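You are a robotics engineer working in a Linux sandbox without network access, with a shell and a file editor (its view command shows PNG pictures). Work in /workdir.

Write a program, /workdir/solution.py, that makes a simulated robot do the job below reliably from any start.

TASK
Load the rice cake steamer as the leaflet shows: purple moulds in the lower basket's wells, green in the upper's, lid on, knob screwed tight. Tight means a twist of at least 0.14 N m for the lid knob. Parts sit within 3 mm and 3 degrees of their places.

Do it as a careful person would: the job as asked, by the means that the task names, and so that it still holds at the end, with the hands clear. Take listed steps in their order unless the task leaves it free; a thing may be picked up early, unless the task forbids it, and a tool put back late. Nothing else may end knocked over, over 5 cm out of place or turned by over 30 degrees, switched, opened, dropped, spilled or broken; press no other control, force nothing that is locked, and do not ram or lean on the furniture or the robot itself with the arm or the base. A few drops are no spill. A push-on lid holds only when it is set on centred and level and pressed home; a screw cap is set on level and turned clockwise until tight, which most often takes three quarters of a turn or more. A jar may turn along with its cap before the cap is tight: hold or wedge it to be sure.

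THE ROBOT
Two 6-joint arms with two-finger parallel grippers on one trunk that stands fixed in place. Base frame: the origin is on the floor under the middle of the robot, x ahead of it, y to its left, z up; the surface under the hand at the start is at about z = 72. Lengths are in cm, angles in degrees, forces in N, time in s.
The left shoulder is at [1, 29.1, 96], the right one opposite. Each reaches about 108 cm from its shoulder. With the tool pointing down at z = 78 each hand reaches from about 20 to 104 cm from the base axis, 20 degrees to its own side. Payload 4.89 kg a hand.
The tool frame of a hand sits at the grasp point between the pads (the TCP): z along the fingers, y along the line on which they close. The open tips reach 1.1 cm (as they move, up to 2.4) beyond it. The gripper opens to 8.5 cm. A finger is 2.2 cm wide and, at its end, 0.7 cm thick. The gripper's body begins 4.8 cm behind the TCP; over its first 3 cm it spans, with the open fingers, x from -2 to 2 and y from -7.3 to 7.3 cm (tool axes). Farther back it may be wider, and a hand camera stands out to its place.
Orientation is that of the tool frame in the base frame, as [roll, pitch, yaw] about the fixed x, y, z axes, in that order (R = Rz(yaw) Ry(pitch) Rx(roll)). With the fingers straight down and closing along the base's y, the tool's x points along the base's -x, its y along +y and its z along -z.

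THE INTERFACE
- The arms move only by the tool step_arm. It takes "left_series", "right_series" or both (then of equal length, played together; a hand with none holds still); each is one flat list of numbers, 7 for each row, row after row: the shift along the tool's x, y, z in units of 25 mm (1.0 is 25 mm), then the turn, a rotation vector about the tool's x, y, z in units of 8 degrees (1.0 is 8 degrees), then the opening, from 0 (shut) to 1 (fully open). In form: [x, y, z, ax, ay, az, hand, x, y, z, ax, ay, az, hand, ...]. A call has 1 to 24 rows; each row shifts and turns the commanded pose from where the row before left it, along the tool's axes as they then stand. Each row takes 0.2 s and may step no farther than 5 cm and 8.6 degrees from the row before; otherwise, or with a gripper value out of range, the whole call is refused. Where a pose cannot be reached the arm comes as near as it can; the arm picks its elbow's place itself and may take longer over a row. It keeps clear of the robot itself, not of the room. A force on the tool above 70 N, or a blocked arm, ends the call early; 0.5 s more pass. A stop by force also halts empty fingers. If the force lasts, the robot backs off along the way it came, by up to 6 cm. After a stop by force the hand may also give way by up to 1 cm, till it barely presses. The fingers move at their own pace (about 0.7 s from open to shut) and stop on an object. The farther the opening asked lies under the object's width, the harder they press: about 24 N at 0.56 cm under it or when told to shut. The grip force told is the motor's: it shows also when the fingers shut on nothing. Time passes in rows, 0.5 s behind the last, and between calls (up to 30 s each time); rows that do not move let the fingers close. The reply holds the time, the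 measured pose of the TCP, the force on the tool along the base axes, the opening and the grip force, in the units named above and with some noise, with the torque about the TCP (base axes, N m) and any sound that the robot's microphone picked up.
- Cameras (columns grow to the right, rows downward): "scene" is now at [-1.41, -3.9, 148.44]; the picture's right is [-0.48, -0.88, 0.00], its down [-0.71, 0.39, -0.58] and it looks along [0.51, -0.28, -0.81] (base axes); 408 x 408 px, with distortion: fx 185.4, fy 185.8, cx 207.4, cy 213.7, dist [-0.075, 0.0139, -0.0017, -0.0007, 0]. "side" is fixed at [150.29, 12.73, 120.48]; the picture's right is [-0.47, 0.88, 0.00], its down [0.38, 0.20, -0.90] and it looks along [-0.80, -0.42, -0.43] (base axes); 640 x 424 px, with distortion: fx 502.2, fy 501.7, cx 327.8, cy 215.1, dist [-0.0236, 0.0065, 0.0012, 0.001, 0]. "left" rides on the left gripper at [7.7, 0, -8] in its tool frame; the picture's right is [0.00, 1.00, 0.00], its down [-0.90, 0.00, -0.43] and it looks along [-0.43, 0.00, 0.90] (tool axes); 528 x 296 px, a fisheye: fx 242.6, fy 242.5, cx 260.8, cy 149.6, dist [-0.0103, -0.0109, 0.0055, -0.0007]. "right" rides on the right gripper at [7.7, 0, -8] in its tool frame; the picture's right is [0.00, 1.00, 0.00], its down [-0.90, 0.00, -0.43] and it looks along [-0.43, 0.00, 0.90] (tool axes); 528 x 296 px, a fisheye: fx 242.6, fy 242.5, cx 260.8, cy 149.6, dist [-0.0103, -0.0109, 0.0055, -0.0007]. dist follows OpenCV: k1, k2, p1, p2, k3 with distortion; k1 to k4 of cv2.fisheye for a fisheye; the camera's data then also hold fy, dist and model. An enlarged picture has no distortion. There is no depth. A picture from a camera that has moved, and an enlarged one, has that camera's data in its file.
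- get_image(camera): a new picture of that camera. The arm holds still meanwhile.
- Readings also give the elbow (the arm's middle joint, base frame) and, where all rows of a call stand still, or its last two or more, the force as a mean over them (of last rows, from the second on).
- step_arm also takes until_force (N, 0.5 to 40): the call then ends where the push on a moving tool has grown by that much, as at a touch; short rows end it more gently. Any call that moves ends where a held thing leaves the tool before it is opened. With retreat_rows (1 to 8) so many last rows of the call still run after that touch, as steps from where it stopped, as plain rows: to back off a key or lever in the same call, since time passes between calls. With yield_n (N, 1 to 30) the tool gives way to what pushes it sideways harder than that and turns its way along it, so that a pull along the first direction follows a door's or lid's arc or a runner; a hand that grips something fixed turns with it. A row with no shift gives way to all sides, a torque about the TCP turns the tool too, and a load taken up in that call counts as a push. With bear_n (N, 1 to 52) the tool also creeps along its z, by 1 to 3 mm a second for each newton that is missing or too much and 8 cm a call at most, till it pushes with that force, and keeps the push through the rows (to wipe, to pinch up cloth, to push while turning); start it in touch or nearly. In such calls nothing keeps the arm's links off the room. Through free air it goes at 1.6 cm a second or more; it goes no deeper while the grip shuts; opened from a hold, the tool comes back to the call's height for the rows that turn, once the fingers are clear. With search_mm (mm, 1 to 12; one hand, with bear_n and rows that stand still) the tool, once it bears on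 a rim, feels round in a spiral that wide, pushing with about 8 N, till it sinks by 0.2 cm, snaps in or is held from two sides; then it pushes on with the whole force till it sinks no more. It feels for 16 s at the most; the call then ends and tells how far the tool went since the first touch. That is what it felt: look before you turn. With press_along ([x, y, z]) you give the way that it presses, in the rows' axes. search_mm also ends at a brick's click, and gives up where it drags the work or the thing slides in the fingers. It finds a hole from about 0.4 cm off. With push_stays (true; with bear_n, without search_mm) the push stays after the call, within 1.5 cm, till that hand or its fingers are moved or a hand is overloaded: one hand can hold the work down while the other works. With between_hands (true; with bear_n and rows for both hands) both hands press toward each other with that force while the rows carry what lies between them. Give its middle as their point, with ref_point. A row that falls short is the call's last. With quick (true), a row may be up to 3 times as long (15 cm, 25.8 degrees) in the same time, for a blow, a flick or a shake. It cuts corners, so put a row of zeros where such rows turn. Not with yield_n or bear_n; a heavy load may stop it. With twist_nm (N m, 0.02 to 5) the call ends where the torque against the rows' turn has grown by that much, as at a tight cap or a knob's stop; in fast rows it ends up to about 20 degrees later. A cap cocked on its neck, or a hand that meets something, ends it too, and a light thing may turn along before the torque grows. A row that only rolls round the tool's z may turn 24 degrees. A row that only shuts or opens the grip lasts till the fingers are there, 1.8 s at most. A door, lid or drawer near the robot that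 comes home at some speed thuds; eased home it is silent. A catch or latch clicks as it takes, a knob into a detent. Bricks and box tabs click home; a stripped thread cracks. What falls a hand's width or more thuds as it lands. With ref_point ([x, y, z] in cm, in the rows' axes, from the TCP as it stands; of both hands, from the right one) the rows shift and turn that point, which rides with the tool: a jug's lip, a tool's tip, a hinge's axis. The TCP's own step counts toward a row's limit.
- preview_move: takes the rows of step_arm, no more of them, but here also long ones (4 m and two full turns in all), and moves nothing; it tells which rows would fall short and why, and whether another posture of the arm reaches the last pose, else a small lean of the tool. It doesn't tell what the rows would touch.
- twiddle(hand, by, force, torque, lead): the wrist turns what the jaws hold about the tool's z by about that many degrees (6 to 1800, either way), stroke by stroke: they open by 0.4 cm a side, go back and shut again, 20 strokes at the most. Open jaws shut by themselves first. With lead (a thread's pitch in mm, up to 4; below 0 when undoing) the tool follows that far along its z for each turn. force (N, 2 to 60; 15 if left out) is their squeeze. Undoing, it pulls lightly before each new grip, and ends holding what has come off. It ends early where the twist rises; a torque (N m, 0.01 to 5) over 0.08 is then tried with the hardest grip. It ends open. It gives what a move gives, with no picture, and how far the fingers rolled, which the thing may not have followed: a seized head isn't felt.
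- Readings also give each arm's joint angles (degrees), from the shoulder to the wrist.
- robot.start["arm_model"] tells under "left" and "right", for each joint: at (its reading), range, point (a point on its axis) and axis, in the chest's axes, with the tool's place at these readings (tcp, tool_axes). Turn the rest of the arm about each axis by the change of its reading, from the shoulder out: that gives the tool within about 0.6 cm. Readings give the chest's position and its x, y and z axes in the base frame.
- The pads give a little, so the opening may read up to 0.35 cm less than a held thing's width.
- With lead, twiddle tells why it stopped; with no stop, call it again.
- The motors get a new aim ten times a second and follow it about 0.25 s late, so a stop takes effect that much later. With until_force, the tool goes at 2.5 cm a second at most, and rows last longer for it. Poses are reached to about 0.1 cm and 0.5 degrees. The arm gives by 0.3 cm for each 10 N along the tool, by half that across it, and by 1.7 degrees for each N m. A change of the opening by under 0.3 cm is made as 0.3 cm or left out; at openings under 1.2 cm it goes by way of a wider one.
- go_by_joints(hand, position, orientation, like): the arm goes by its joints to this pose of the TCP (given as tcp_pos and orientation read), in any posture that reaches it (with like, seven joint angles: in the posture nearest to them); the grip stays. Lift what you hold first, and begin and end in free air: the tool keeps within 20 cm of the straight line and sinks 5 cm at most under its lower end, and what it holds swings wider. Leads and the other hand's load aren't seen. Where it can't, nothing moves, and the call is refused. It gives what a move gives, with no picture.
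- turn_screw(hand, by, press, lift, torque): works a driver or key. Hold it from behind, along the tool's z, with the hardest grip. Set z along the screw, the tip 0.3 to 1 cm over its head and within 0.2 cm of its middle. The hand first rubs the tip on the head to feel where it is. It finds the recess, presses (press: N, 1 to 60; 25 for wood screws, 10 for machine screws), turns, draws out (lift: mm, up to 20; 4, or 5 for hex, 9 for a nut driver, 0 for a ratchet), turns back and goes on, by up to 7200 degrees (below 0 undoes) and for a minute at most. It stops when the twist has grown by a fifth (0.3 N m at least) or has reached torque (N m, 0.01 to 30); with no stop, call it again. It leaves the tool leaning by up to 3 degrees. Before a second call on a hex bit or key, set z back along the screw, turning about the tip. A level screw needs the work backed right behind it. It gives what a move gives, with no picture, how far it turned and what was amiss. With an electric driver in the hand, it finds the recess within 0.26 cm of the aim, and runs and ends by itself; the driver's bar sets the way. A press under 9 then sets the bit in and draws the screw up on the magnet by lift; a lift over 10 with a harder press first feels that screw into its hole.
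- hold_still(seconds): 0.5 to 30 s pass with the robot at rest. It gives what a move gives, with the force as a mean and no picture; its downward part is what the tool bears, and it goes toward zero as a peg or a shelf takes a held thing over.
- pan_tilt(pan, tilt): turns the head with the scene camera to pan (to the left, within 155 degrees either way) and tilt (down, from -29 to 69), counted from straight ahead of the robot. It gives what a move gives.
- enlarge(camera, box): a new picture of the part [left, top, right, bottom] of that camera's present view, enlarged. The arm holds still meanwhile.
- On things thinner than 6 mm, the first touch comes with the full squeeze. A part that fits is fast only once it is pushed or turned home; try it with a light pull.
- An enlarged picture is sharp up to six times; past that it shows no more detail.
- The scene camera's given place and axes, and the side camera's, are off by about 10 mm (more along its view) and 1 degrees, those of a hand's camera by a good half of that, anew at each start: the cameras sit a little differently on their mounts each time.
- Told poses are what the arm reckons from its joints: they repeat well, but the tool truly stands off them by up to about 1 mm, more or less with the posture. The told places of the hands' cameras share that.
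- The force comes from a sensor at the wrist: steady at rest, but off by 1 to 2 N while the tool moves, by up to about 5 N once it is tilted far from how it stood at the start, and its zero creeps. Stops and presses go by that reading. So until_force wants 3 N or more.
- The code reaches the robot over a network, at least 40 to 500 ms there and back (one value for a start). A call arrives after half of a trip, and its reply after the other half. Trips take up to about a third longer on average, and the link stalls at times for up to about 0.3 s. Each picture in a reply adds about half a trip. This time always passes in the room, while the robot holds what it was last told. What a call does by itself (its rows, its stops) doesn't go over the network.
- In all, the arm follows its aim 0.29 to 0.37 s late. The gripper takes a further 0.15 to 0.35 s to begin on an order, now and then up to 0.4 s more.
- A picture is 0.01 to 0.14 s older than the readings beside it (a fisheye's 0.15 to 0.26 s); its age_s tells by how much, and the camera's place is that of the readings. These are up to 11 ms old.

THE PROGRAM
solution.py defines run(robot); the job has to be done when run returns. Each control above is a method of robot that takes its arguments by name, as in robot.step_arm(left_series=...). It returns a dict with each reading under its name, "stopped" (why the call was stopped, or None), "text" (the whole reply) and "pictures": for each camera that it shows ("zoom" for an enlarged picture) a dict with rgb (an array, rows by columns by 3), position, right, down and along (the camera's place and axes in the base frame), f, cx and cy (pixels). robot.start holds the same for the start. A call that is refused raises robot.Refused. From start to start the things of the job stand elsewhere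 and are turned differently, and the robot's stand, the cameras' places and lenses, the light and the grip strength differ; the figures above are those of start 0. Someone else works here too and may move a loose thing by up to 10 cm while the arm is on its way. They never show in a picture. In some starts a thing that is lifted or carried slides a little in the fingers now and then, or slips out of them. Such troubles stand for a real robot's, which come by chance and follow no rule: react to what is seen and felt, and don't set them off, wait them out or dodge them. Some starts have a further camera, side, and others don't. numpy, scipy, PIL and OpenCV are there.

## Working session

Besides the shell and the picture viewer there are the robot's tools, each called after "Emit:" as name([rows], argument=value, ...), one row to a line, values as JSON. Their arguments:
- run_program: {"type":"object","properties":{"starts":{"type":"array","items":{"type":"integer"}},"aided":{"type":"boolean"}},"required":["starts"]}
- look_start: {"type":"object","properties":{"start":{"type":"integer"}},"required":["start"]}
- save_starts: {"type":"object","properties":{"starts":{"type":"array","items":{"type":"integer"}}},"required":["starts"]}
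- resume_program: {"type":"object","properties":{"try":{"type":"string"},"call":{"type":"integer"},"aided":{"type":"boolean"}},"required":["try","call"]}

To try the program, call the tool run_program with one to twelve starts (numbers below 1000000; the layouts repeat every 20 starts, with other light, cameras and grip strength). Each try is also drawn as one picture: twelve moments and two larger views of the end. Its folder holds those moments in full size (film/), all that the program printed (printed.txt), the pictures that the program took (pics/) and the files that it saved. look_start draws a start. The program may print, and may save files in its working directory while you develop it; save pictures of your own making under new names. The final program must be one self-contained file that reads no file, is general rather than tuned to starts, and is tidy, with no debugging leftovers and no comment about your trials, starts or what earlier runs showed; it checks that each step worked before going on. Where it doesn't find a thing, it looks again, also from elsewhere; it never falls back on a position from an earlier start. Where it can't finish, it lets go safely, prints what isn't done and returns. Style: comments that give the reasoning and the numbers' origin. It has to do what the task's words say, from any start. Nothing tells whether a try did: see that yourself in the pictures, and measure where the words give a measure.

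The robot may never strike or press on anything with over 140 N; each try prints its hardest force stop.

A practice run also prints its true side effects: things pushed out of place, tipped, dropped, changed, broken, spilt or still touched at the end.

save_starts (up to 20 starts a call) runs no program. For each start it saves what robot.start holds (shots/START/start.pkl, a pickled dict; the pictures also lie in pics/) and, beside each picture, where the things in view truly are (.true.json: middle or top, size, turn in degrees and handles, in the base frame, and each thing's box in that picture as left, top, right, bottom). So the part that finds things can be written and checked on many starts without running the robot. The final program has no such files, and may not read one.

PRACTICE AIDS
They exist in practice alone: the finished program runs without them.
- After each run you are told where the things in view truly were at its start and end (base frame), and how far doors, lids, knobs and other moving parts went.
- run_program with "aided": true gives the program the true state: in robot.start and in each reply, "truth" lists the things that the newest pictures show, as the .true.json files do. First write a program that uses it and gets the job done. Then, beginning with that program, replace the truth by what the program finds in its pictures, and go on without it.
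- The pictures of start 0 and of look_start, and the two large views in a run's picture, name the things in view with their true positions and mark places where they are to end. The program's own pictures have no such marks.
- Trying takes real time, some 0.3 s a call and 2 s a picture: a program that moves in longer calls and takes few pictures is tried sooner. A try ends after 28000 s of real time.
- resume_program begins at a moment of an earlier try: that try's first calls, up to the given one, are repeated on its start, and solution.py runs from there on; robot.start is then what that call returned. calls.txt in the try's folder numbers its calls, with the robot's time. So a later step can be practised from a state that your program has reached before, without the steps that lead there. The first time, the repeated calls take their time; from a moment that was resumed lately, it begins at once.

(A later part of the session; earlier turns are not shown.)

```bash
cd /workdir && wc -l src/*.py && cat dev/build.sh && cat src/z_debug.py
```

```text
  236 src/a_base.py
  455 src/b_vision.py
  277 src/c_arm.py
  350 src/d_scout.py
  258 src/e_handler.py
  236 src/f_job.py
   70 src/z_debug.py
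 1882 total
#!/bin/bash
# build.sh [final]
cd /workdir/src
if [ "$1" = final ]; then cat [a-y]_*.py > ../solution.py; else cat [a-z]_*.py > ../solution.py; fi
python3 -c "import ast;ast.parse(open('/workdir/solution.py').read())" && wc -l ../solution.py


# ==== development only ====
import pickle, traceback, sys, os
np.set_printoptions(precision=2, suppress=True, linewidth=170)
DROP = {'basket': 0.5, 'lid': 0.7, 'knob': 0.9, 'purple': 0.5, 'green': 0.5, 'tip': [0], 'seed': 1}   #DROP
_KIND = {'steamer pot': 'pot', 'steamer basket': 'basket', 'steamer lid': 'lid', 'lid knob': 'knob', 'purple cake mould': 'purple', 'green cake mould': 'green'}
_LOG, _NOTES, _S = [], [], {'truth': None, 'n': 0, 't': 0, 'drops': 0}
def _note(*a): _NOTES.append(f"[{_S['n']} t{_S['t']:.0f}] " + ' '.join(str(x) for x in a))
class _Spy:
    def __init__(s, robot): s._r = robot; s.start = robot.start; s.Refused = robot.Refused
    def __getattr__(s, name):
        f = getattr(s._r, name)
        def g(**k):
            r = f(**k); _S['n'] += 1; _S['t'] = r.get('t', _S['t'])
            if name == 'enlarge': _S['truth'] = r.get('truth'); _S['pic'] = r['pictures']['zoom']
            extra = [l for l in r['text'].split('\n') if ('sound' in l.lower() or 'hear' in l.lower())]
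            if r.get('stopped') and 'as much as was asked' not in r['stopped'] or extra: _note('STOP', (r.get('stopped') or '')[:80], extra, r.get('right_tcp_pos'), r.get('right_gripper_width'))
            return r
        return g
def _err(kind, pose):
    T = [t for t in _S['truth'] or [] if _KIND.get(t['name']) == kind]
    if not T: return ''
    c = pose(HEIGHT[kind] / 2 * UP); t = min(T, key=lambda t: np.linalg.norm(t['centre'] - c))
    return f"err {c - t['centre']} tilt {pose.tilt:.1f}/{t['tilt']}" + (f" yaw {wrap(pose.yaw - t['yaw']):.1f}" if kind in PANS else '')
def _wrap(name, after):
    f = getattr(Job, name)
    def g(self, *a, **k):
        r = f(self, *a, **k); after(self, r, *a); return r
    setattr(Job, name, g)
def _look(self, v, *a):
    st = [f.name for f in traceback.extract_stack() if f.name not in ('g', '_look', 'look_at')]
    _LOG.append(dict(n=_S['n'], pic={k: x for k, x in _S['pic'].items() if k != 'rgb'}, p=v.tool.p, R=v.tool.R, w=self.arm.width, truth=_S['truth'], tag='/'.join(st[-2:]),
        mount=(self.mount.p, self.mount.R), table=self.room.table, held=self.held and (self.held.kind, self.held.pose.p, self.held.pose.R), leaflet=self.room.leaflet and (self.room.leaflet.p, self.room.leaflet.R), ground=self.room.ground,
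        parts=[(q.kind, q.pose.p, q.pose.R, q in self.room.stack) for q in self.room.loose + self.room.stack]))
_wrap('look', _look)
_wrap('refit', lambda s, r, v, p, *a: (p.kind in LARGE or not r) and _note('refit', p.kind, r and _err(p.kind, r)))
_wrap('measure_held', lambda s, r: _note('held', s.held.kind, r, s.held.pose.p, round(180 - s.held.pose.tilt, 1), _err(s.held.kind, s.arm.pose * s.held.pose)))
_wrap('pick', lambda s, r, p, *a: _note('picked', p.kind, p.pose.p, _err(p.kind, p.pose), s.held.pose.p, round(180 - s.held.pose.tilt, 1), s.arm.width))
_wrap('lower', lambda s, r, tool, *a: _note('lowered', r and round(r, 2), s.arm.pose.p - tool.p, s.arm.read('force')))
_wrap('track_down', lambda s, r, l: _note('tracked', l.kind, l.middle, '->', [(p.middle, _err(p.kind, p.pose)) for p in s.room.loose[-1:] if p.kind == l.kind], len(s.room.loose)))
_wrap('screw_down', lambda s, r: _note('screwed', r, s.arm.pose.p - s.stud(), s.arm.read('torque')))
_wrap('survey', lambda s, r: _note('survey', s.mount.p, turn_vector(s.mount.R), round(s.room.table, 2), ''.join(sorted(p.kind[0] for p in s.room.loose)), s.room.leaflet.p))
_travel = Job.travel
def _dropping_travel(self, goal):
    rng = _S['rng']
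    st = [f.name for f in traceback.extract_stack()]
    if self.held and 'set_down' not in st and not self.lost and _S.get('last') != (self.held.kind, len(self.room.stack)) and rng.random() < DROP.get(self.held.kind, 0):
        _S['last'] = (self.held.kind, len(self.room.stack))
        way = self.room.route(self.arm.aim, goal, self.hand(), self.held.pose); k = rng.integers(1, len(way) + 1); arm = self.arm
        tip = rng.choice(DROP.get('tip', [0])) if self.held.kind not in LARGE else 0
        arm.play(way[:max(k - 2, 0)]) if k > 2 else None
        if tip:
            arm.play(way[max(k - 2, 0):k]); g = arm.aim * Pose(R=turn([0, tip, 0])); g = g.raised(2.0)
            if self.room.room_for(g, self.hand(), self.room.solids()) > 1: arm.straight(g)
            arm.grip(self.held_width + 1.5)
        else:
            arm.opening = self.held_width + 2.0; arm.play(way[max(k - 2, 0):k + 1])
        arm.move([arm.aim] * 3); _note('DROPPED', self.held.kind, k, len(way), tip, (arm.pose * self.held.pose).p); self.back_off(5); arm.grip(0); self.check()
    return _travel(self, goal)
Job.travel = _dropping_travel
_print = print
def print(*a): _note('PRINT', *a); _print(*a) if not DROP or not str(a[0]).startswith('Trying') else None
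_run = run
def run(robot):
    _S['rng'] = np.random.default_rng(int(abs(sum(robot.start['right_tcp_pos']) * 100)) + DROP.get('seed', 0))
    try: _run(_Spy(robot))
    except Exception: _note(traceback.format_exc()); _print(traceback.format_exc()[-600:])
    finally:
        pickle.dump(_LOG, open('log.pkl', 'wb')); open('notes.txt', 'w').write('\n'.join(_NOTES) + '\n')
```

```bash
cd /workdir && cat src/e_handler.py
```

```text
# ---------------------------------------------------------------------------------------------
# Taking and setting down

# opening before the grip, opening asked for the grip, width when held, opening to let go
Jaws = namedtuple('Jaws', 'open shut held release')
MOULD_JAWS = Jaws(5.0, 3.2, 3.8, 4.6)       # 0.6 cm under its width is a firm grip, about 24 N
JAWS = {'basket': Jaws(2.6, 0.0, 0.4, 2.0), 'lid': Jaws(2.0, 0.0, 0.58, 2.0),
        'knob': Jaws(4.6, 0.0, 3.23, 4.4), 'purple': MOULD_JAWS, 'green': MOULD_JAWS}
MOST_LEAN = 55      # beyond that the gripper's body meets the table before the fingers do


def grips(part, floor):
    """Ways to hold a part, as (cost, tool pose in the part's frame)."""
    if part.kind == 'basket':
        # Pinch the wall 0.5 cm under the rim, clear of the handles, with the camera on either side.
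        for angle, side in product(range(0, 360, 10), (90, -90)):
            if 35 < angle % 180 < 145:
                place = (PAN_RADIUS - PAN_WALL / 2) * heading(angle) + (HEIGHT['basket'] - 0.5) * UP
                yield 0.0, Pose(place, hand_axes(angle + side))
    elif part.kind == 'lid':
        # Only the stud can be gripped: the fingers' lowest corner goes down to its root. The lid
        # may lie beyond the reach of a plumb hand.
        for lean, yaw in product(range(0, -MOST_LEAN, -4), range(0, 360, 10)):
            axes = hand_axes(yaw, lean)
            yield -lean / 6, Pose(DOME_TOP * UP - axes @ (1.1 * np.sign(lean), 0, FINGERTIP), axes)
    else:
        # Pads 1.25 cm down a mould's side hold its rim well and clear the wells' rings. On the
        # knob they cover the head and stay above the shank. A lean gets the hand round the stack,
        # close to the arm's base, and at a part that has fallen over.
        widest, depth = (2.0, 1.65) if part.kind == 'knob' else (2.8, 1.15)
        most = 180 if part.askew else 30
        for lean, yaw in product(range(-most, most + 1, 6), range(0, 360, 15)):
            axes = hand_axes(yaw, lean)
            tool = part.pose * Pose(widest * UP - depth * axes[:, 2], axes)
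            if tool.tilt > 180 - MOST_LEAN and abs(tool.R[2, 1]) < 0.2:
                tips = tool(box_corners((-1.1, 1.1), (-2.5, 2.5), (FINGERTIP,)))
                lift = max(floor + 0.25 - tips[:, 2].min(), 0)
                yield abs(lean) / 6 + 12 * lift, part.pose.inverse() * tool.raised(lift)


def approach(part):
    """From where a part is approached: the direction, and the distance of the last look.

    From there the camera sees it past the fingers and nearly plumb.
    """
    return 5.0 if part.kind == 'lid' else 8.0, part.pose.R[:, 2] if part.kind in LARGE else UP


class Handler(Scout):
    """Picks parts up and sets them down."""

    def choose_grip(self, part, seat=None):
        """The grip with most room and least lean, or None. With a seat, it has to suit that too."""
        room, top = self.room, self.top()
        hand, solids = hand_balls(JAWS[part.kind].open), room.solids(skip=[part])
        inside = span(part.middle - top.pose.p) < PAN_RADIUS
        floor = top.pose.p[2] + FLOOR + WELL_DEPTH if inside else room.table
        best, best_score = None, -np.inf
        for cost, grip in sorted(grips(part, floor), key=lambda choice: choice[0]):
            if 1.5 - cost < best_score:
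                break
            tool = part.pose * grip
            tools = [tool, tool.raised(*approach(part))]
            if seat:
                tools += [seat * grip, (seat * grip).raised(4.0)]
            gap = min(room.room_for(pose, hand, solids) for pose in tools)
            score = min(gap, 1.5) - cost - 0.3 * self.turning_cost(tool)
            score -= sum(1 for axes in part.tried if axes[:, 0] @ tool.R[:, 0] > 0.8)
            if gap > 0.2 and score > best_score:
                best, best_score = grip, score
        return best

    def give_up_on(self, part, reason):
        """The part is not as it was thought to be: it has to be looked for anew."""
        self.room.loose.remove(part)
        self.lost.append(part)
        raise Trouble(reason)

    def close_in(self, part, seat):
        """Hover over a part and measure it from there. Gives a grip that has room."""
        room = self.room
        self.arm.opening = JAWS[part.kind].open
        for _ in range(3):
            grip = self.choose_grip(part, seat)
            if grip is None:
                self.give_up_on(part, f'there is no room to grip the {part}')
            hover = (part.pose * grip).raised(*approach(part))
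            self.travel(hover)
            if part.kind not in LARGE and not room.stands(part):
                return grip     # it has only just been measured, from three sides
            view = self.look(part.pose(hull(part.kind) * (1 if part.kind in LARGE else (3, 3, 1))))
            freedom = LOOSE if part.askew else ON_LEVEL if room.stands(part) else ANY_HEIGHT
            pose = self.refit(view, part, freedom)
            if pose is None:
                self.give_up_on(part, f'the {part} is not where it was')
            part.pose, part.weight = pose, 9.0
            if room.stands(part):
                self.update_room(view)
            change = hover.inverse() * (pose * grip).raised(*approach(part))
            if (np.linalg.norm(change.p) < 2.0 and np.linalg.norm(turn_vector(change.R)) < 10
                    and room.room_for(pose * grip, self.hand(), room.solids(skip=[part])) > 0.1):
                return grip
        raise Trouble(f'things keep moving round the {part}')

    def pick(self, part, seat=None):
        arm, jaws = self.arm, JAWS[part.kind]
        grip = self.close_in(part, seat)
        tool, (height, way) = part.pose * grip, approach(part)
        part.tried.append(tool.R)
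        self.check(arm.straight(tool.raised(height - 3.0, way)))
        if part.kind == 'lid':
            # The stud is short: find the dome by touch, then give the pads 2 mm to close over it.
            touch = arm.feel(tool.raised(-1.0, way), 0.2)
            if touch is None or touch > 1.8:
                self.give_up_on(part, 'the lid was not felt where it was seen')
            arm.play([arm.aim.raised(0.2, way)] * 2)
        else:
            touch = arm.feel(tool, 0.5, 6.0)
            if touch is not None and touch > 0.3:
                self.give_up_on(part, f'the fingers met something above the {part}')
            self.check(arm.move([arm.aim]))
        # A fallen part may be caught off its widest place.
        fallen = part.kind not in LARGE and part.askew
        if abs(arm.grip(0.0 if fallen else jaws.shut) - jaws.held) > (1.2 if fallen else 0.25):
            self.give_up_on(part, f'the fingers missed the {part}')
        self.room.loose.remove(part)
        # Closing fingers draw a round part into their middle.
        in_hand = arm.pose.inverse() * part.pose
        in_hand.p[1] = grip.inverse().p[1]
        self.held, self.held_width = Part(part.kind, in_hand), arm.width
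        self.check(self.back_off(4.5, 1.5))

    def measure_held(self):
        """Correct the held part's pose in the hand, where it may have slid."""
        held = self.held
        view = self.look(self.arm.pose(held.points))
        guess = view.tool * held.pose
        if held.kind == 'basket':
            pose, holes, _ = fit_holes(view, guess, LOOSE)
            seen = len(holes) >= 30
        else:
            # Between the pads it can slide along them and swing about the line where they hold
            # it. One camera tells these apart poorly on a small part, so for those a plain slide
            # downward is believed unless the freer fit is clearly better.
            x, y, z = view.tool.R.T
            lever = np.cross(y, guess.p - guess(HEIGHT[held.kind] * UP)) * np.radians(1)
            freedom = np.array([np.r_[0.3 * x, 0, 0, 0], np.r_[0.05 * y, 0, 0, 0],
                                np.r_[0.3 * z, 0, 0, 0], 2.0 * np.r_[lever, y]])
            pose, support = fit_edges([view], held.kind, guess, freedom, 0.6)
            if held.kind not in LARGE:
                slid = fit_edges([view], held.kind, guess, DOWNWARD, 0.6)
                if slid[1] > 0.7 * support:
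                    pose, support = slid
            seen = support > 0.4
        if seen:
            held.pose = view.tool.inverse() * pose
        return seen

    def back_off(self, height, step=2.0):
        """Straight up, as far as the arm reaches."""
        arm = self.arm
        rise = next((dz for dz in np.arange(height, 0, -0.5) if posture(arm.aim.raised(dz))), 0.0)
        return arm.straight(arm.aim.raised(rise), step)

    def let_go(self, clear):
        """Open the fingers and lift them clear."""
        kind, self.held = self.held.kind, None
        self.arm.grip(JAWS[kind].release)
        self.back_off(clear)

    def spin_for(self, seat, hover):
        """The seat of a round part, turned so that the hand has most room there."""
        hand, solids = hand_balls(JAWS[self.held.kind].release), self.room.solids()
        grip = self.held.pose.inverse()

        def score(pose):
            tool = pose * grip
            gap = min(self.room.room_for(tool.raised(dz), hand, solids) for dz in (0, hover))
            return min(gap, 1.0) - 0.2 * self.turning_cost(tool) - 9 * (gap < 0)

        return max((upright(seat.p, yaw) for yaw in range(0, 360, 10)), key=score)

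    def lower(self, tool, gap, beyond=0.6):
        """Lower the held part to a tool pose, gently over the last `gap` and a little beyond.

        Gives how far above that pose it was felt to land; None if it never did.
        """
        arm = self.arm
        self.check(arm.straight(tool.raised(arm.aim.p[2] - tool.p[2])))
        touch = None
        if arm.aim.p[2] > tool.p[2] + gap + 1.0:
            touch = arm.feel(tool.raised(gap + 0.7), 0.5, 6.0)
        if touch is None:
            touch = arm.feel(tool.raised(-beyond))
        self.check()
        return None if touch is None else arm.pose.p[2] - tool.p[2]

    def seats(self, seat, gap):
        """Lower the held part into a seat that it enters `gap` above home. True if it sits."""
        height = self.lower(seat * self.held.pose.inverse(), gap)
        # On a rim or a well's ring it would stop 0.5 cm higher or more.
        return height is not None and height < 0.3

    def resting_poses(self, spots):
        """Tool poses that bring the held part onto these spots, as upright as the hand can."""
        held, room = self.held, self.room
        hand, solids = hand_balls(JAWS[held.kind].release), room.solids()
        axis = held.pose.R[:, 2]
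        wanted = np.degrees(np.arctan2(-axis[0], -axis[2]))
        leans = dict.fromkeys(np.clip(wanted, -most, most) for most in (MOST_LEAN, 45, 35, 20))
        for lean, spot in product(leans, spots):
            tools = [Pose(R=hand_axes(yaw, lean)) for yaw in range(0, 360, 20)]
            for tool in sorted(tools, key=self.turning_cost):
                points = tool(held.points)
                tool.p = spot - np.r_[tool(held.middle)[:2], points[:, 2].min()]
                # Fingers that reach past a tipped part come down first; it then drops a little.
                tips = tool(box_corners((-1.2, 1.2), (0,), (FINGERTIP,)))
                tool = tool.raised(max(room.table + 0.3 - tips[:, 2].min(), 0))
                if all(room.room_for(tool.raised(dz), hand, solids) > 0.3 for dz in (0, 4)):
                    yield tool
                    break

    def set_down(self, near, reach=(45, 85)):
        """Put the held part on a free spot of the table, at a distance from the arm's base."""
        held, room = self.held, self.room
        margin = 2.0 if held.kind in LARGE else 4.5     # a small part needs room for the fingers
        spots = sorted(room.free_spots(RADIUS[held.kind], margin), key=lambda spot: (
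            not reach[0] < span(spot - ARM_BASE) < reach[1], span(spot - near)))
        for tool in islice(self.resting_poses(spots[:120:4]), 3):
            self.travel(tool.raised(4.0))
            height = self.lower(tool, 1.0)
            if height is None or height < 1.5:          # more than any slide in the fingers
                self.lost.append(Part(held.kind, self.arm.pose * held.pose))
                return self.let_go(6.0)
            self.check(self.back_off(4.0))
        raise Trouble(f'there is no place to set the {held} down')

    def find_upright(self, kind):
        """A part that is ready to be picked up. One that has fallen is first stood on the table,
        unless it is a basket or the lid that lies nearly level."""
        for _ in range(4):
            part = self.find(kind)
            if self.room.stands(part) or (kind in LARGE and part.pose.tilt < 5):
                return part
            self.pick(part)
            self.set_down(part.middle)
        raise Trouble(f'the {name(kind)} could not be stood up')

    def clear_hand(self):
        """After trouble: put down what is held, or open the fingers, and lift the hand."""
        if self.held:
            self.check(self.back_off(5.0))
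            self.set_down(self.arm.aim.p)
        else:
            self.arm.grip(max(self.arm.width + 1.2, 2.0))
            self.back_off(8.0)
```

```bash
cd /workdir && cat src/a_base.py src/d_scout.py
```

```text
"""Load the rice cake steamer with the right arm, guided by its hand camera.

The leaflet's steps are: a basket on the pot, five purple moulds into its wells, the second
basket on the first, five green moulds, the lid, the knob. All handles end in line, and the odd
well of each basket points to the leaflet.

Every part is looked at just before it is gripped, measured again in the hand just before it is
set down, lowered till it is felt to sit, and looked at once more after it has been let go.
Lengths are in cm, angles in degrees, forces in N.
"""
import heapq
from collections import namedtuple
from itertools import islice, product

import cv2
import numpy as np
from scipy.ndimage import gaussian_filter1d
from scipy.optimize import least_squares
from scipy.spatial import cKDTree
from scipy.spatial.transform import Rotation


class Trouble(Exception):
    """A step has not worked, and is worth another look and another try."""


class Failure(Exception):
    """The job cannot be finished."""


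# ---------------------------------------------------------------------------------------------
# Geometry

UP = np.array([0.0, 0.0, 1.0])


def turn(vector):
    """The rotation matrix of a rotation vector in degrees."""
    return Rotation.from_rotvec(np.radians(vector)).as_matrix()


def turn_vector(matrix):
    return np.degrees(Rotation.from_matrix(matrix).as_rotvec())


def heading(angle):
    """Level unit vectors at these angles from x."""
    a = np.radians(angle)
    return np.stack([np.cos(a), np.sin(a), np.zeros_like(a)], axis=-1)


def bearing(vector):
    return np.degrees(np.arctan2(vector[1], vector[0]))


def wrap(angle):
    return (angle + 180.0) % 360.0 - 180.0


def span(vectors):
    """Level length: the height is left out."""
    return np.hypot(vectors[..., 0], vectors[..., 1])


def angle_between(a, b):
    return np.degrees(np.arctan2(np.linalg.norm(np.cross(a, b)), a @ b))


def box_corners(xs, ys, zs):
    return np.array(list(product(xs, ys, zs)), float)


class Pose:
    """A place p with axes R. A part's origin is the middle of its foot, with z up its axis."""

    def __init__(self, p=(0, 0, 0), R=None):
        self.p = np.array(p, float)
        self.R = np.eye(3) if R is None else R

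    def __mul__(self, other):
        return Pose(self(other.p), self.R @ other.R)

    def __call__(self, points):
        return self.p + np.asarray(points, float) @ self.R.T

    def inverse(self):
        return Pose(-self.p @ self.R, self.R.T)

    def nudged(self, change):
        """Shifted by change[:3] and turned about its origin by change[3:], in base axes."""
        return Pose(self.p + change[:3], turn(change[3:]) @ self.R)

    def raised(self, height, way=UP):
        return Pose(self.p + height * way, self.R)

    @property
    def yaw(self):
        return bearing(self.R[:, 0])

    @property
    def tilt(self):
        return angle_between(self.R[:, 2], UP)


def upright(p, yaw=0.0):
    return Pose(p, turn(yaw * UP))


def hand_axes(yaw, lean=0.0):
    """Tool axes, fingers down. At yaw 0 they close along y and the camera is on the robot's side.

    A positive lean swings the fingers away from the camera's side, which lowers the camera.
    """
    return turn(yaw * UP) @ np.diag([-1.0, 1.0, -1.0]) @ turn([0, -lean, 0])


# ---------------------------------------------------------------------------------------------
# The parts. Sizes were measured in calibrated hand-camera pictures and by touch; heights count
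# from a part's foot.

TABLE_GUESS = 72.0          # from the robot's description; the calibration measures it
PAN_RADIUS = 8.5            # pot and baskets alike
PAN_WALL = 0.4
NESTING = 0.7               # the foot of a basket or the lid sinks this far into the rim below
HANDLE_END, HANDLE_WIDTH = 10.3, 3.9
HANDLE_DROP, HANDLE_THICKNESS = 1.55, 0.8       # the handle's top lies this far under the rim
FLOOR = 0.4                 # a basket's floor
WELL_DEPTH = 0.6
WELLS = 4.6 * heading(90 + 72 * np.arange(5)) + FLOOR * UP
ROW_PITCH = 0.646           # between rows of steam holes, which run from handle to handle
DOME_TOP = 2.7              # the lid without its stud
LEAFLET_WIDTH, LEAFLET_DEPTH, LEAFLET_HEIGHT = 42.0, 19.3, 26.5
LEAFLET_SETBACK = 13.5      # of its top edge behind its foot edge
COLOURS = ('purple', 'green')
PANS = ('pot', 'basket')
LARGE = (*PANS, 'lid')

# Circles (radius, height) on each part's surface, from the foot up.
UNDERSIDE = ((2.6, 0.0), (5.3, 0.0), (8.0, 0.0), (PAN_RADIUS, NESTING))
MOULD = ((1.3, 0.0), (1.95, 2.6), (1.95, 2.8))
PROFILE = {'pot': (*UNDERSIDE, (PAN_RADIUS, 5.4)), 'basket': (*UNDERSIDE, (PAN_RADIUS, 4.8)),
           'lid': (*UNDERSIDE, (8.55, 0.95), (6.0, 1.85), (3.0, 2.5), (0.3, 3.9)),
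           'knob': ((1.05, 0.0), (1.62, 1.5), (1.62, 2.45), (1.1, 2.7)),
           'purple': MOULD, 'green': MOULD}
RADIUS = {kind: max(radius for radius, _ in circles) for kind, circles in PROFILE.items()}
HEIGHT = {kind: circles[-1][1] for kind, circles in PROFILE.items()}


def steam_holes():
    """A hexagonal grid on the basket's floor, out to 7.2 cm, that keeps 2.3 cm from the wells."""
    holes = np.array([[(i + j % 2 / 2) * ROW_PITCH * 2 / 3 ** 0.5, j * ROW_PITCH, FLOOR]
                      for i, j in product(range(-12, 13), repeat=2)])
    return holes[(span(holes) < 7.2) & (span(holes[:, None] - WELLS).min(axis=1) > 2.28)]


HOLES = steam_holes()

# A circle on a part that shows as an edge, where `cue` rises (sign 1) or falls (-1) outward.
# It shows only where the line of sight passes inside or outside the listed (radius, height)s.
Edge = namedtuple('Edge', 'radius height cue sign inside outside', defaults=((), ()))


def mould_edges(colour):
    rim, lip, batter, foot = (1.95, 2.8), (1.74, 2.8), (1.66, 2.33), (1.32, 0.24)
    return [Edge(*rim, colour, -1, outside=[foot]),
            Edge(*foot, colour + ' wall', -1, outside=[rim]),
            Edge(*lip, colour + ' batter', -1, inside=[batter]),
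            Edge(*batter, colour + ' batter', -1, inside=[lip])]


def knob_edges():
    crown, skirt, foot = (1.59, 2.45), (1.59, 1.5), (1.05, 0.0)
    return [Edge(*crown, 'black', -1, outside=[skirt]), Edge(*foot, 'black', -1, outside=[skirt]),
            Edge(*skirt, 'black', -1, outside=[crown, foot])]


EDGES = {'pot': [Edge(8.49, 5.33, 'steel', -1)], 'basket': [Edge(8.49, 4.73, 'steel', -1)],
         'lid': [Edge(8.55, 0.75, 'steel', -1)], 'knob': knob_edges(),
         'purple': mould_edges('purple'), 'green': mould_edges('green')}


def hull(kind):
    """Points on a part's surface, in its own frame."""
    points = [radius * heading(np.arange(0, 360, 15)) + height * UP
              for radius, height in PROFILE[kind]]
    if kind in PANS:
        top = HEIGHT[kind] - HANDLE_DROP
        points.append(box_corners((-HANDLE_END, HANDLE_END), np.array([-0.5, 0, 0.5]) * HANDLE_WIDTH,
                                  (top - HANDLE_THICKNESS, top)))
    return np.vstack(points)


def name(kind):
    return kind + ' mould' * (kind in COLOURS)


class Part:
    def __init__(self, kind, pose, weight=0.0):
        self.kind, self.pose = kind, pose
        self.weight = weight        # how good the sighting was that the pose comes from
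        self.tried = []             # the hand's axes in the grips tried on it so far

    def __str__(self):
        return name(self.kind)

    @property
    def middle(self):
        return self.pose(HEIGHT[self.kind] / 2 * UP)

    @property
    def points(self):
        return self.pose(hull(self.kind))

    @property
    def askew(self):
        return self.pose.tilt > 1.0

    def solids(self):
        """The part as upright rings: rows of (x, y, inner radius, outer radius, bottom, top)."""
        if self.askew:
            points, middle = self.points, self.middle
            return np.array([[*middle[:2], 0, span(points - middle).max(),
                              points[:, 2].min(), points[:, 2].max()]])
        radius, height = RADIUS[self.kind], HEIGHT[self.kind]
        rings = [(0, 0, 0, radius, 0, height)]
        if self.kind == 'lid':
            rings = [(0, 0, 0, radius, 0, 1.5), (0, 0, 0, 6.5, 0, DOME_TOP), (0, 0, 0, 0.3, 0, height)]
        elif self.kind in PANS:
            rings = [(0, 0, radius - PAN_WALL, radius, 0, height),
                     (0, 0, 0, radius, 0, FLOOR + WELL_DEPTH)]
            rings += [(x, y, 0, 1.2, 0, height - HANDLE_DROP)
                      for x in (-9.3, 9.3) for y in (-1.1, 1.1)]
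        rings = np.array(rings, float)
        rings[:, :2] = self.pose(rings[:, :3] * (1, 1, 0))[:, :2]
        rings[:, 4:] += self.pose.p[2]
        return rings


# ---------------------------------------------------------------------------------------------
# Looking

WIDE = [113, 0, 409, 296]       # the largest square of the hand camera's picture: 80 degrees
SWEEPS = (0, 9, -7)             # sideways offsets of the lines from which the table is searched
LOOKING_LEANS = (0, 15, -15, 30, -30, -45)
SURVEY_HEIGHT = 108.0           # the hand passes 7 cm over the leaflet, the tallest thing here


class Scout:
    """Moves the hand camera about and keeps the model of the room up to date."""

    def __init__(self, robot):
        self.robot = robot
        self.arm = Arm(robot, 'right')
        self.room = Room()
        self.mount = Pose()
        self.held = None            # the part in the hand; its pose is then in the tool frame
        self.held_width = 0.0
        self.lost = []              # parts that fell or were not met, at their last known poses
        self.lens = robot.start['pictures']['right']
        self.lens_pose = self.arm.pose.inverse() * camera_pose(self.lens)

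    def hand(self):
        """Balls for the hand and what it holds."""
        if self.held is None:
            return hand_balls(self.arm.opening)
        return np.vstack([hand_balls(self.held_width), balls(self.held.points, 0.3)])

    def check(self, stopped=None):
        """After a move: is the part still in the hand, and did the arm get there?"""
        if self.held and abs(self.arm.width - self.held_width) > 0.3:
            fallen = Part(self.held.kind, self.arm.pose * self.held.pose)
            if self.arm.width < max(self.held_width - 1.5, 0.2):
                self.lost.append(fallen)
                self.held = None
                raise Trouble(f'the {fallen} slipped from the fingers')
            self.held_width = self.arm.width
            raise Trouble(f'the {fallen} has shifted in the fingers')
        if stopped:
            raise Trouble(f'the arm stopped ({stopped})')

    def travel(self, goal):
        way = self.room.route(self.arm.aim, goal, self.hand(), self.held and self.held.pose)
        self.check(self.arm.move(way))

    def turning_cost(self, tool):
        return np.linalg.norm(turn_vector(tool.R @ self.arm.aim.R.T)) / 180

    def look(self, points=None):
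        """A picture: the widest, or one enlarged round some points."""
        box = WIDE
        if points is not None:
            q = (self.arm.pose * self.lens_pose).inverse()(points)
            # In the fisheye, the distance from the middle grows with the angle.
            uv = q[:, :2] * (self.lens['f'] * np.arctan2(span(q), q[:, 2]) / span(q))[:, None]
            uv += (self.lens['cx'], self.lens['cy'])
            size = int(np.clip(np.ptp(uv, axis=0).max() + 30, 100, 296))
            corner = np.clip((uv.min(axis=0) + uv.max(axis=0) - size) / 2,
                             0, np.array(self.lens['rgb'].shape[1::-1]) - size)
            box = [int(v) for v in (*corner, *(corner + size))]
        picture = self.robot.enlarge(camera='right', box=box)['pictures']['zoom']
        return View(picture, self.arm.pose, self.arm.width, self.mount)

    def point_camera(self, point, distance, slant=0.0, earlier=()):
        """Aim the camera at a point from a slant off plumb, and from where no earlier view was."""
        hand, solids = self.hand(), self.room.solids()
        choices = []
        for yaw, lean in product(range(0, 360, 30), (0,) if self.held else LOOKING_LEANS):
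            # A held part is kept upright.
            axes = turn(yaw * UP) @ self.held.pose.R.T if self.held else hand_axes(yaw, lean)
            # The line of sight runs 15 degrees off the tool's axis, well before the fingers.
            for aside in (0, 7, -7):
                sight = axes @ (-0.27 * distance, aside, distance)
                tool = Pose(point - sight - axes @ CAMERA_PLACE, axes)
                cost = self.turning_cost(tool) + abs(aside) / 5 + abs(lean) / 40
                cost += abs(angle_between(sight, -UP) - max(slant, 15)) / 12
                for view in earlier:
                    apart = angle_between(sight, point - view.camera.p)
                    cost += max(3 - apart / max(slant / 2, 8), 0)
                choices.append((cost, tool))
        for _, tool in sorted(choices, key=lambda choice: choice[0]):
            if self.room.room_for(tool, hand, solids) > 2.0:
                return self.travel(tool)
        raise Trouble('there is no place to look from')

    def look_at(self, point, distance, slant=0.0, earlier=(), size=None):
        """A picture of a point, enlarged to `size` all round it if that is given."""
        self.point_camera(point, distance, slant, earlier)
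        return self.look(size and point + size * heading(np.arange(0, 360, 45)))

    # -- getting to know the place --------------------------------------------------------------

    def update_room(self, view):
        """Strike out loose parts where a view shows bare table, and enter the ones it shows."""
        room = self.room
        for part in list(room.loose):
            # Only its top is sure to show in its own colour, and only from well above.
            top = part.pose(0.8 * HEIGHT[part.kind] * UP)
            if room.stands(part) and angle_between(view.camera.p - top, UP) < 50:
                shown = view.sample('is thing', square_grid(0.5 * RADIUS[part.kind], 0.3) + top)
                if np.isfinite(shown).mean() > 0.8 and np.nanmean(shown) < 0.4:
                    room.loose.remove(part)
        for part in room.stack:
            view.hide(part.points)
        for part in detect(view, room.table):
            if self.plausible(part):
                room.note(part)

    def plausible(self, part):
        """Not a print on the leaflet, a second pot, or a handle taken for the knob."""
        room = self.room
        if room.leaflet is not None:
            x, y, _ = room.leaflet.inverse()(part.pose.p)
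            if y < -LEAFLET_DEPTH or (y < 0 and abs(x) < LEAFLET_WIDTH / 2):
                return False
        pans = [other for other in room.loose + room.stack if other.kind in PANS]
        handles = [pan.pose((x, 0, 0)) for pan in pans for x in (-9.4, 9.4)]
        if part.kind == 'knob' and any(span(handle - part.pose.p) < 2.6 for handle in handles):
            return False
        return not any(part.kind == 'pot' or span(other.pose.p - part.pose.p) < PAN_RADIUS
                       for other in room.stack)

    def nearest(self, kind, point):
        parts = [part for part in self.room.loose if part.kind == kind]
        return min(parts, key=lambda part: span(part.pose.p - point), default=None)

    def park_left_arm(self):
        """The right arm reaches everything, so the left one only makes room."""
        left = Arm(self.robot, 'left')
        high = left.aim.raised(max(SURVEY_HEIGHT - left.aim.p[2], 0))
        aside = Pose((45, 32, high.p[2]), high.R)
        self.check(left.move(between(left.aim, high, 4.5) + between(high, aside, 4.5)))

    def sweep(self, offset):
        """Pictures along the right arm's side of the table, from near to far."""
        self.arm.opening = FULL_OPENING
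        for x in (38, 54, 70, 84):
            self.travel(Pose((x, -28 + offset, SURVEY_HEIGHT), hand_axes(0)))
            yield self.look()

    def calibrate(self, basket):
        """Measure the camera's mount and the table's height on a basket's steam holes.

        Turning about the plumb line shows the mount's sideways error; leaning shows the rest.
        """
        toward = bearing(basket.pose.p - ARM_BASE) - 15
        for _ in range(3):
            sightings = []
            for yaw, lean in ((0, 0), (90, 0), (150, -25), (30, 15), (-70, -25), (-150, 0)):
                axes = hand_axes(toward + yaw, lean)
                hand, solids = self.hand(), self.room.solids()
                tools = (Pose(basket.pose.p - axes @ (CAMERA_PLACE + (-0.3 * d, 0, d)), axes)
                         for d in (22, 27, 33))
                tool = next((t for t in tools if self.room.room_for(t, hand, solids) > 2.0), None)
                if tool is None:
                    continue
                self.travel(tool)
                view = self.look()
                self.update_room(view)
                basket = self.nearest('basket', basket.pose.p) or basket
                pose, holes, pixels = fit_holes(view, basket.pose, LOOSE)
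                if len(holes) > 60:
                    sightings.append((view, holes, pixels))
                    seen = pose
            if len(sightings) >= 4:
                mount, pose, misfit = fit_mount(sightings, seen)
                if misfit < 0.12:       # else the basket was moved meanwhile
                    self.mount, self.room.table = mount, pose.p[2]
                    return [view for view, _, _ in sightings]
            toward += 25
        raise Trouble('the hand camera could not be calibrated')

    def survey(self):
        """Find the pot, the leaflet and the loose parts, and calibrate the camera."""
        self.room = room = Room()
        views = []
        for offset in SWEEPS:       # further sweeps only if something is not found
            for view in self.sweep(offset):
                views.append(view)
                self.update_room(view)
            pot = max((part for part in room.loose if part.kind == 'pot'),
                      key=lambda part: part.weight, default=None)
            room.leaflet = pot and find_leaflet(views[-4:], pot.pose)
            if room.leaflet and self.nearest('basket', HUB):
                break
        else:
            raise Trouble('the pot, a basket or the leaflet was not found')
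        views += self.calibrate(self.nearest('basket', HUB))
        room.loose = []
        for view in views:
            view.remount(self.mount)
            self.update_room(view)
        room.leaflet = find_leaflet(views, Pose(np.r_[pot.pose.p[:2], room.table])) or room.leaflet
        room.stack = [self.nearest('pot', pot.pose.p) or pot]
        room.loose = [part for part in room.loose if part.kind != 'pot']
        footprints = np.vstack([part.points[:, :2] for part in room.loose + room.stack])
        room.ground = cv2.convexHull(np.float32(footprints))[:, 0]

    # -- the stack ------------------------------------------------------------------------------

    def top(self):
        """The topmost of pot, baskets and lid."""
        return [part for part in self.room.stack if part.kind in LARGE][-1]

    def refit(self, view, part, freedom=ON_LEVEL):
        """A part's pose in a view, from a guess that is close; None if it is not there."""
        if part.kind == 'basket':
            pose, holes, _ = fit_holes(view, part.pose, freedom)
            return pose if len(holes) >= 30 else None
        reach = 1.5 if part.kind in LARGE else 0.7
        pose, support = fit_edges([view], part.kind, part.pose, freedom, reach)
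        if support < 0.55:
            return None
        if part.kind == 'pot':
            yaw = handle_yaw([view], pose)
            if yaw is None:
                return None
            # Of the handle line's two senses, the one whose odd well (+y) faces the leaflet.
            behind = self.room.leaflet.p - pose.p
            pose = upright(pose.p, yaw + 180 * (heading(yaw + 90) @ behind < 0))
        return pose

    def shift_stack(self, pose):
        """The top part is seen at this pose; what lies under and in it has moved along."""
        change = pose * self.top().pose.inverse()
        for part in self.room.stack:
            part.pose = change * part.pose

    def locate_stack(self, earlier=()):
        """Look at the stack from above; if it has been moved, from higher up and other sides."""
        top, views = self.top(), list(earlier)
        rim = EDGES[top.kind][0].height * UP
        for distance in (22, 22, 32, 32, 26):
            view = self.look_at(top.pose(rim), distance, earlier=views[-2:])
            pose = self.refit(view, top)
            if pose and distance < 30:
                self.shift_stack(pose)
                return view
            views.append(view)
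            discs = [place for place, _ in find_discs(view, top.pose(rim)[2])
                     if span(place - top.pose.p) < 13]
            if discs:
                place = min(discs, key=lambda place: span(place - top.pose.p))
                self.shift_stack(Pose(np.r_[place[:2], top.pose.p[2]], top.pose.R))
        raise Trouble('the pot was not found again')

    def cover_seat(self):
        """Where the next basket or the lid belongs.

        It leans up to 1 mm toward the pot's axis, within the play of a seat, so that the small
        errors of the storeys do not add up.
        """
        top, pot = self.top(), self.room.stack[0]
        pull = np.clip((pot.pose.p - top.pose.p) / 2, -0.08, 0.08) * (1, 1, 0)
        yaw = top.pose.yaw + np.clip(wrap(pot.pose.yaw - top.pose.yaw) / 2, -1, 1)
        return upright(top.pose.p + pull + (HEIGHT[top.kind] - NESTING) * UP, yaw)

    # -- parts that are not where they were -----------------------------------------------------

    def strays(self, view, kind):
        """Patches of a part's colour that no known part explains, as (middle, outline)."""
        room, top = self.room, self.top()
        for part in room.loose + room.stack:
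            if FAMILY[part.kind] == FAMILY[kind]:
                view.hide(part.points, 0.3)
        if kind == 'knob' and top.kind == 'lid':      # on the lid it shows by being black
            view.reveal('black', KNOB_BLACK, top.points)
        wedge = [(x, y, z) for x in (-LEAFLET_WIDTH / 2, LEAFLET_WIDTH / 2)
                 for y, z in ((0, 0), (-LEAFLET_DEPTH, 0), (-LEAFLET_SETBACK, LEAFLET_HEIGHT))]
        view.hide(room.leaflet(wedge), 1.0)
        found = []
        for outline in find_patches(view, kind, view.camera.p[2] - room.table - 5):
            # It is on the table, unless the line of sight goes into the top of the stack first.
            pixel = (outline.min(axis=0) + outline.max(axis=0)) / 2
            floor, level = top.pose.raised(HEIGHT[top.kind] - NESTING), 0.7 * HEIGHT[kind]
            if span(view.trace_back(pixel, floor, NESTING)) > PAN_RADIUS:
                floor = Pose(room.table * UP)
            elif kind in COLOURS:
                floor = top.pose.raised(FLOOR)
                if span(view.trace_back(pixel, floor, level)) > PAN_RADIUS - 1:
                    continue        # a mirror image in the basket's wall
            middle = floor(view.trace_back(pixel, floor, level)) - 0.2 * HEIGHT[kind] * UP
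            if cv2.pointPolygonTest(room.ground, tuple(map(float, middle[:2])), True) > -15:
                found.append((middle, outline))
        return found

    def nearest_stray(self, view, kind, point, within):
        found = [stray for stray in self.strays(view, kind) if span(stray[0] - point) < within]
        return min(found, key=lambda stray: span(stray[0] - point), default=(None, None))

    def lying_on_stack(self, view, lost):
        """The pose of a basket or lid that has fallen squarely onto the stack, else None."""
        seat = self.cover_seat()
        if lost.kind not in LARGE or span(lost.pose.p - seat.p) > 4.0:
            return None
        guess = upright(np.r_[lost.pose.p[:2], seat.p[2] + NESTING / 2], lost.pose.yaw)
        if lost.kind == 'basket':
            pose, holes, _ = fit_holes(view, guess, LOOSE)
            return pose if len(holes) > 60 and abs(pose.p[2] - guess.p[2]) < 1.5 else None
        if self.refit(view, self.top()):        # the basket lies open
            return None
        return fit_edges([view], 'lid', guess, ANY_HEIGHT, 2.0)[0]

    def track_down(self, lost):
        """Look for a part round its last known place, and measure it however it lies."""
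        room, kind, views = self.room, lost.kind, []
        self.arm.opening = FULL_OPENING
        for distance in (32, 36, 42):
            views.append(self.look_at(np.r_[lost.middle[:2], room.table + 5], distance, 0, views))
            pose = self.lying_on_stack(views[-1], lost)
            if pose:
                room.loose.append(Part(kind, pose, 9.0))
                return
            middle, _ = self.nearest_stray(views[-1], kind, lost.middle, 0.8 * distance)
            if middle is not None:
                break
        else:
            return
        sightings, views = [], []
        while len(sightings) < 3 and len(views) < 5:
            large = kind in LARGE
            view = self.look_at(middle, 36 if large else 22, 28, views, None if large else 5.0)
            views.append(view)
            _, outline = self.nearest_stray(view, kind, middle, 3 + RADIUS[kind])
            if outline is not None:
                sightings.append((view, outline))
        pose = len(sightings) >= 2 and fit_stray(sightings, kind, middle, room.table)
        if pose:
            if pose.tilt < 4 and abs(pose.p[2] - room.table) < 0.3:
                pose = upright(np.r_[Part(kind, pose).middle[:2], room.table], pose.yaw)
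            room.loose.append(Part(kind, pose, 9.0))
            room.loose[-1].tried = lost.tried

    def find(self, kind):
        """A loose part of this kind: one that has fallen if there is any, else the farthest."""
        views = (view for offset in SWEEPS for view in self.sweep(offset))
        while True:
            while self.lost:
                self.track_down(self.lost.pop())
            parts = [part for part in self.room.loose if part.kind == kind]
            if parts:
                return max(parts, key=lambda part: (not self.room.stands(part),
                                                    span(part.pose.p - ARM_BASE)))
            view = next(views, None)
            if view is None:
                raise Trouble(f'no {name(kind)} was found')
            self.lost += [Part(kind, Pose(middle)) for middle, _ in self.strays(view, kind)[:2]]
```

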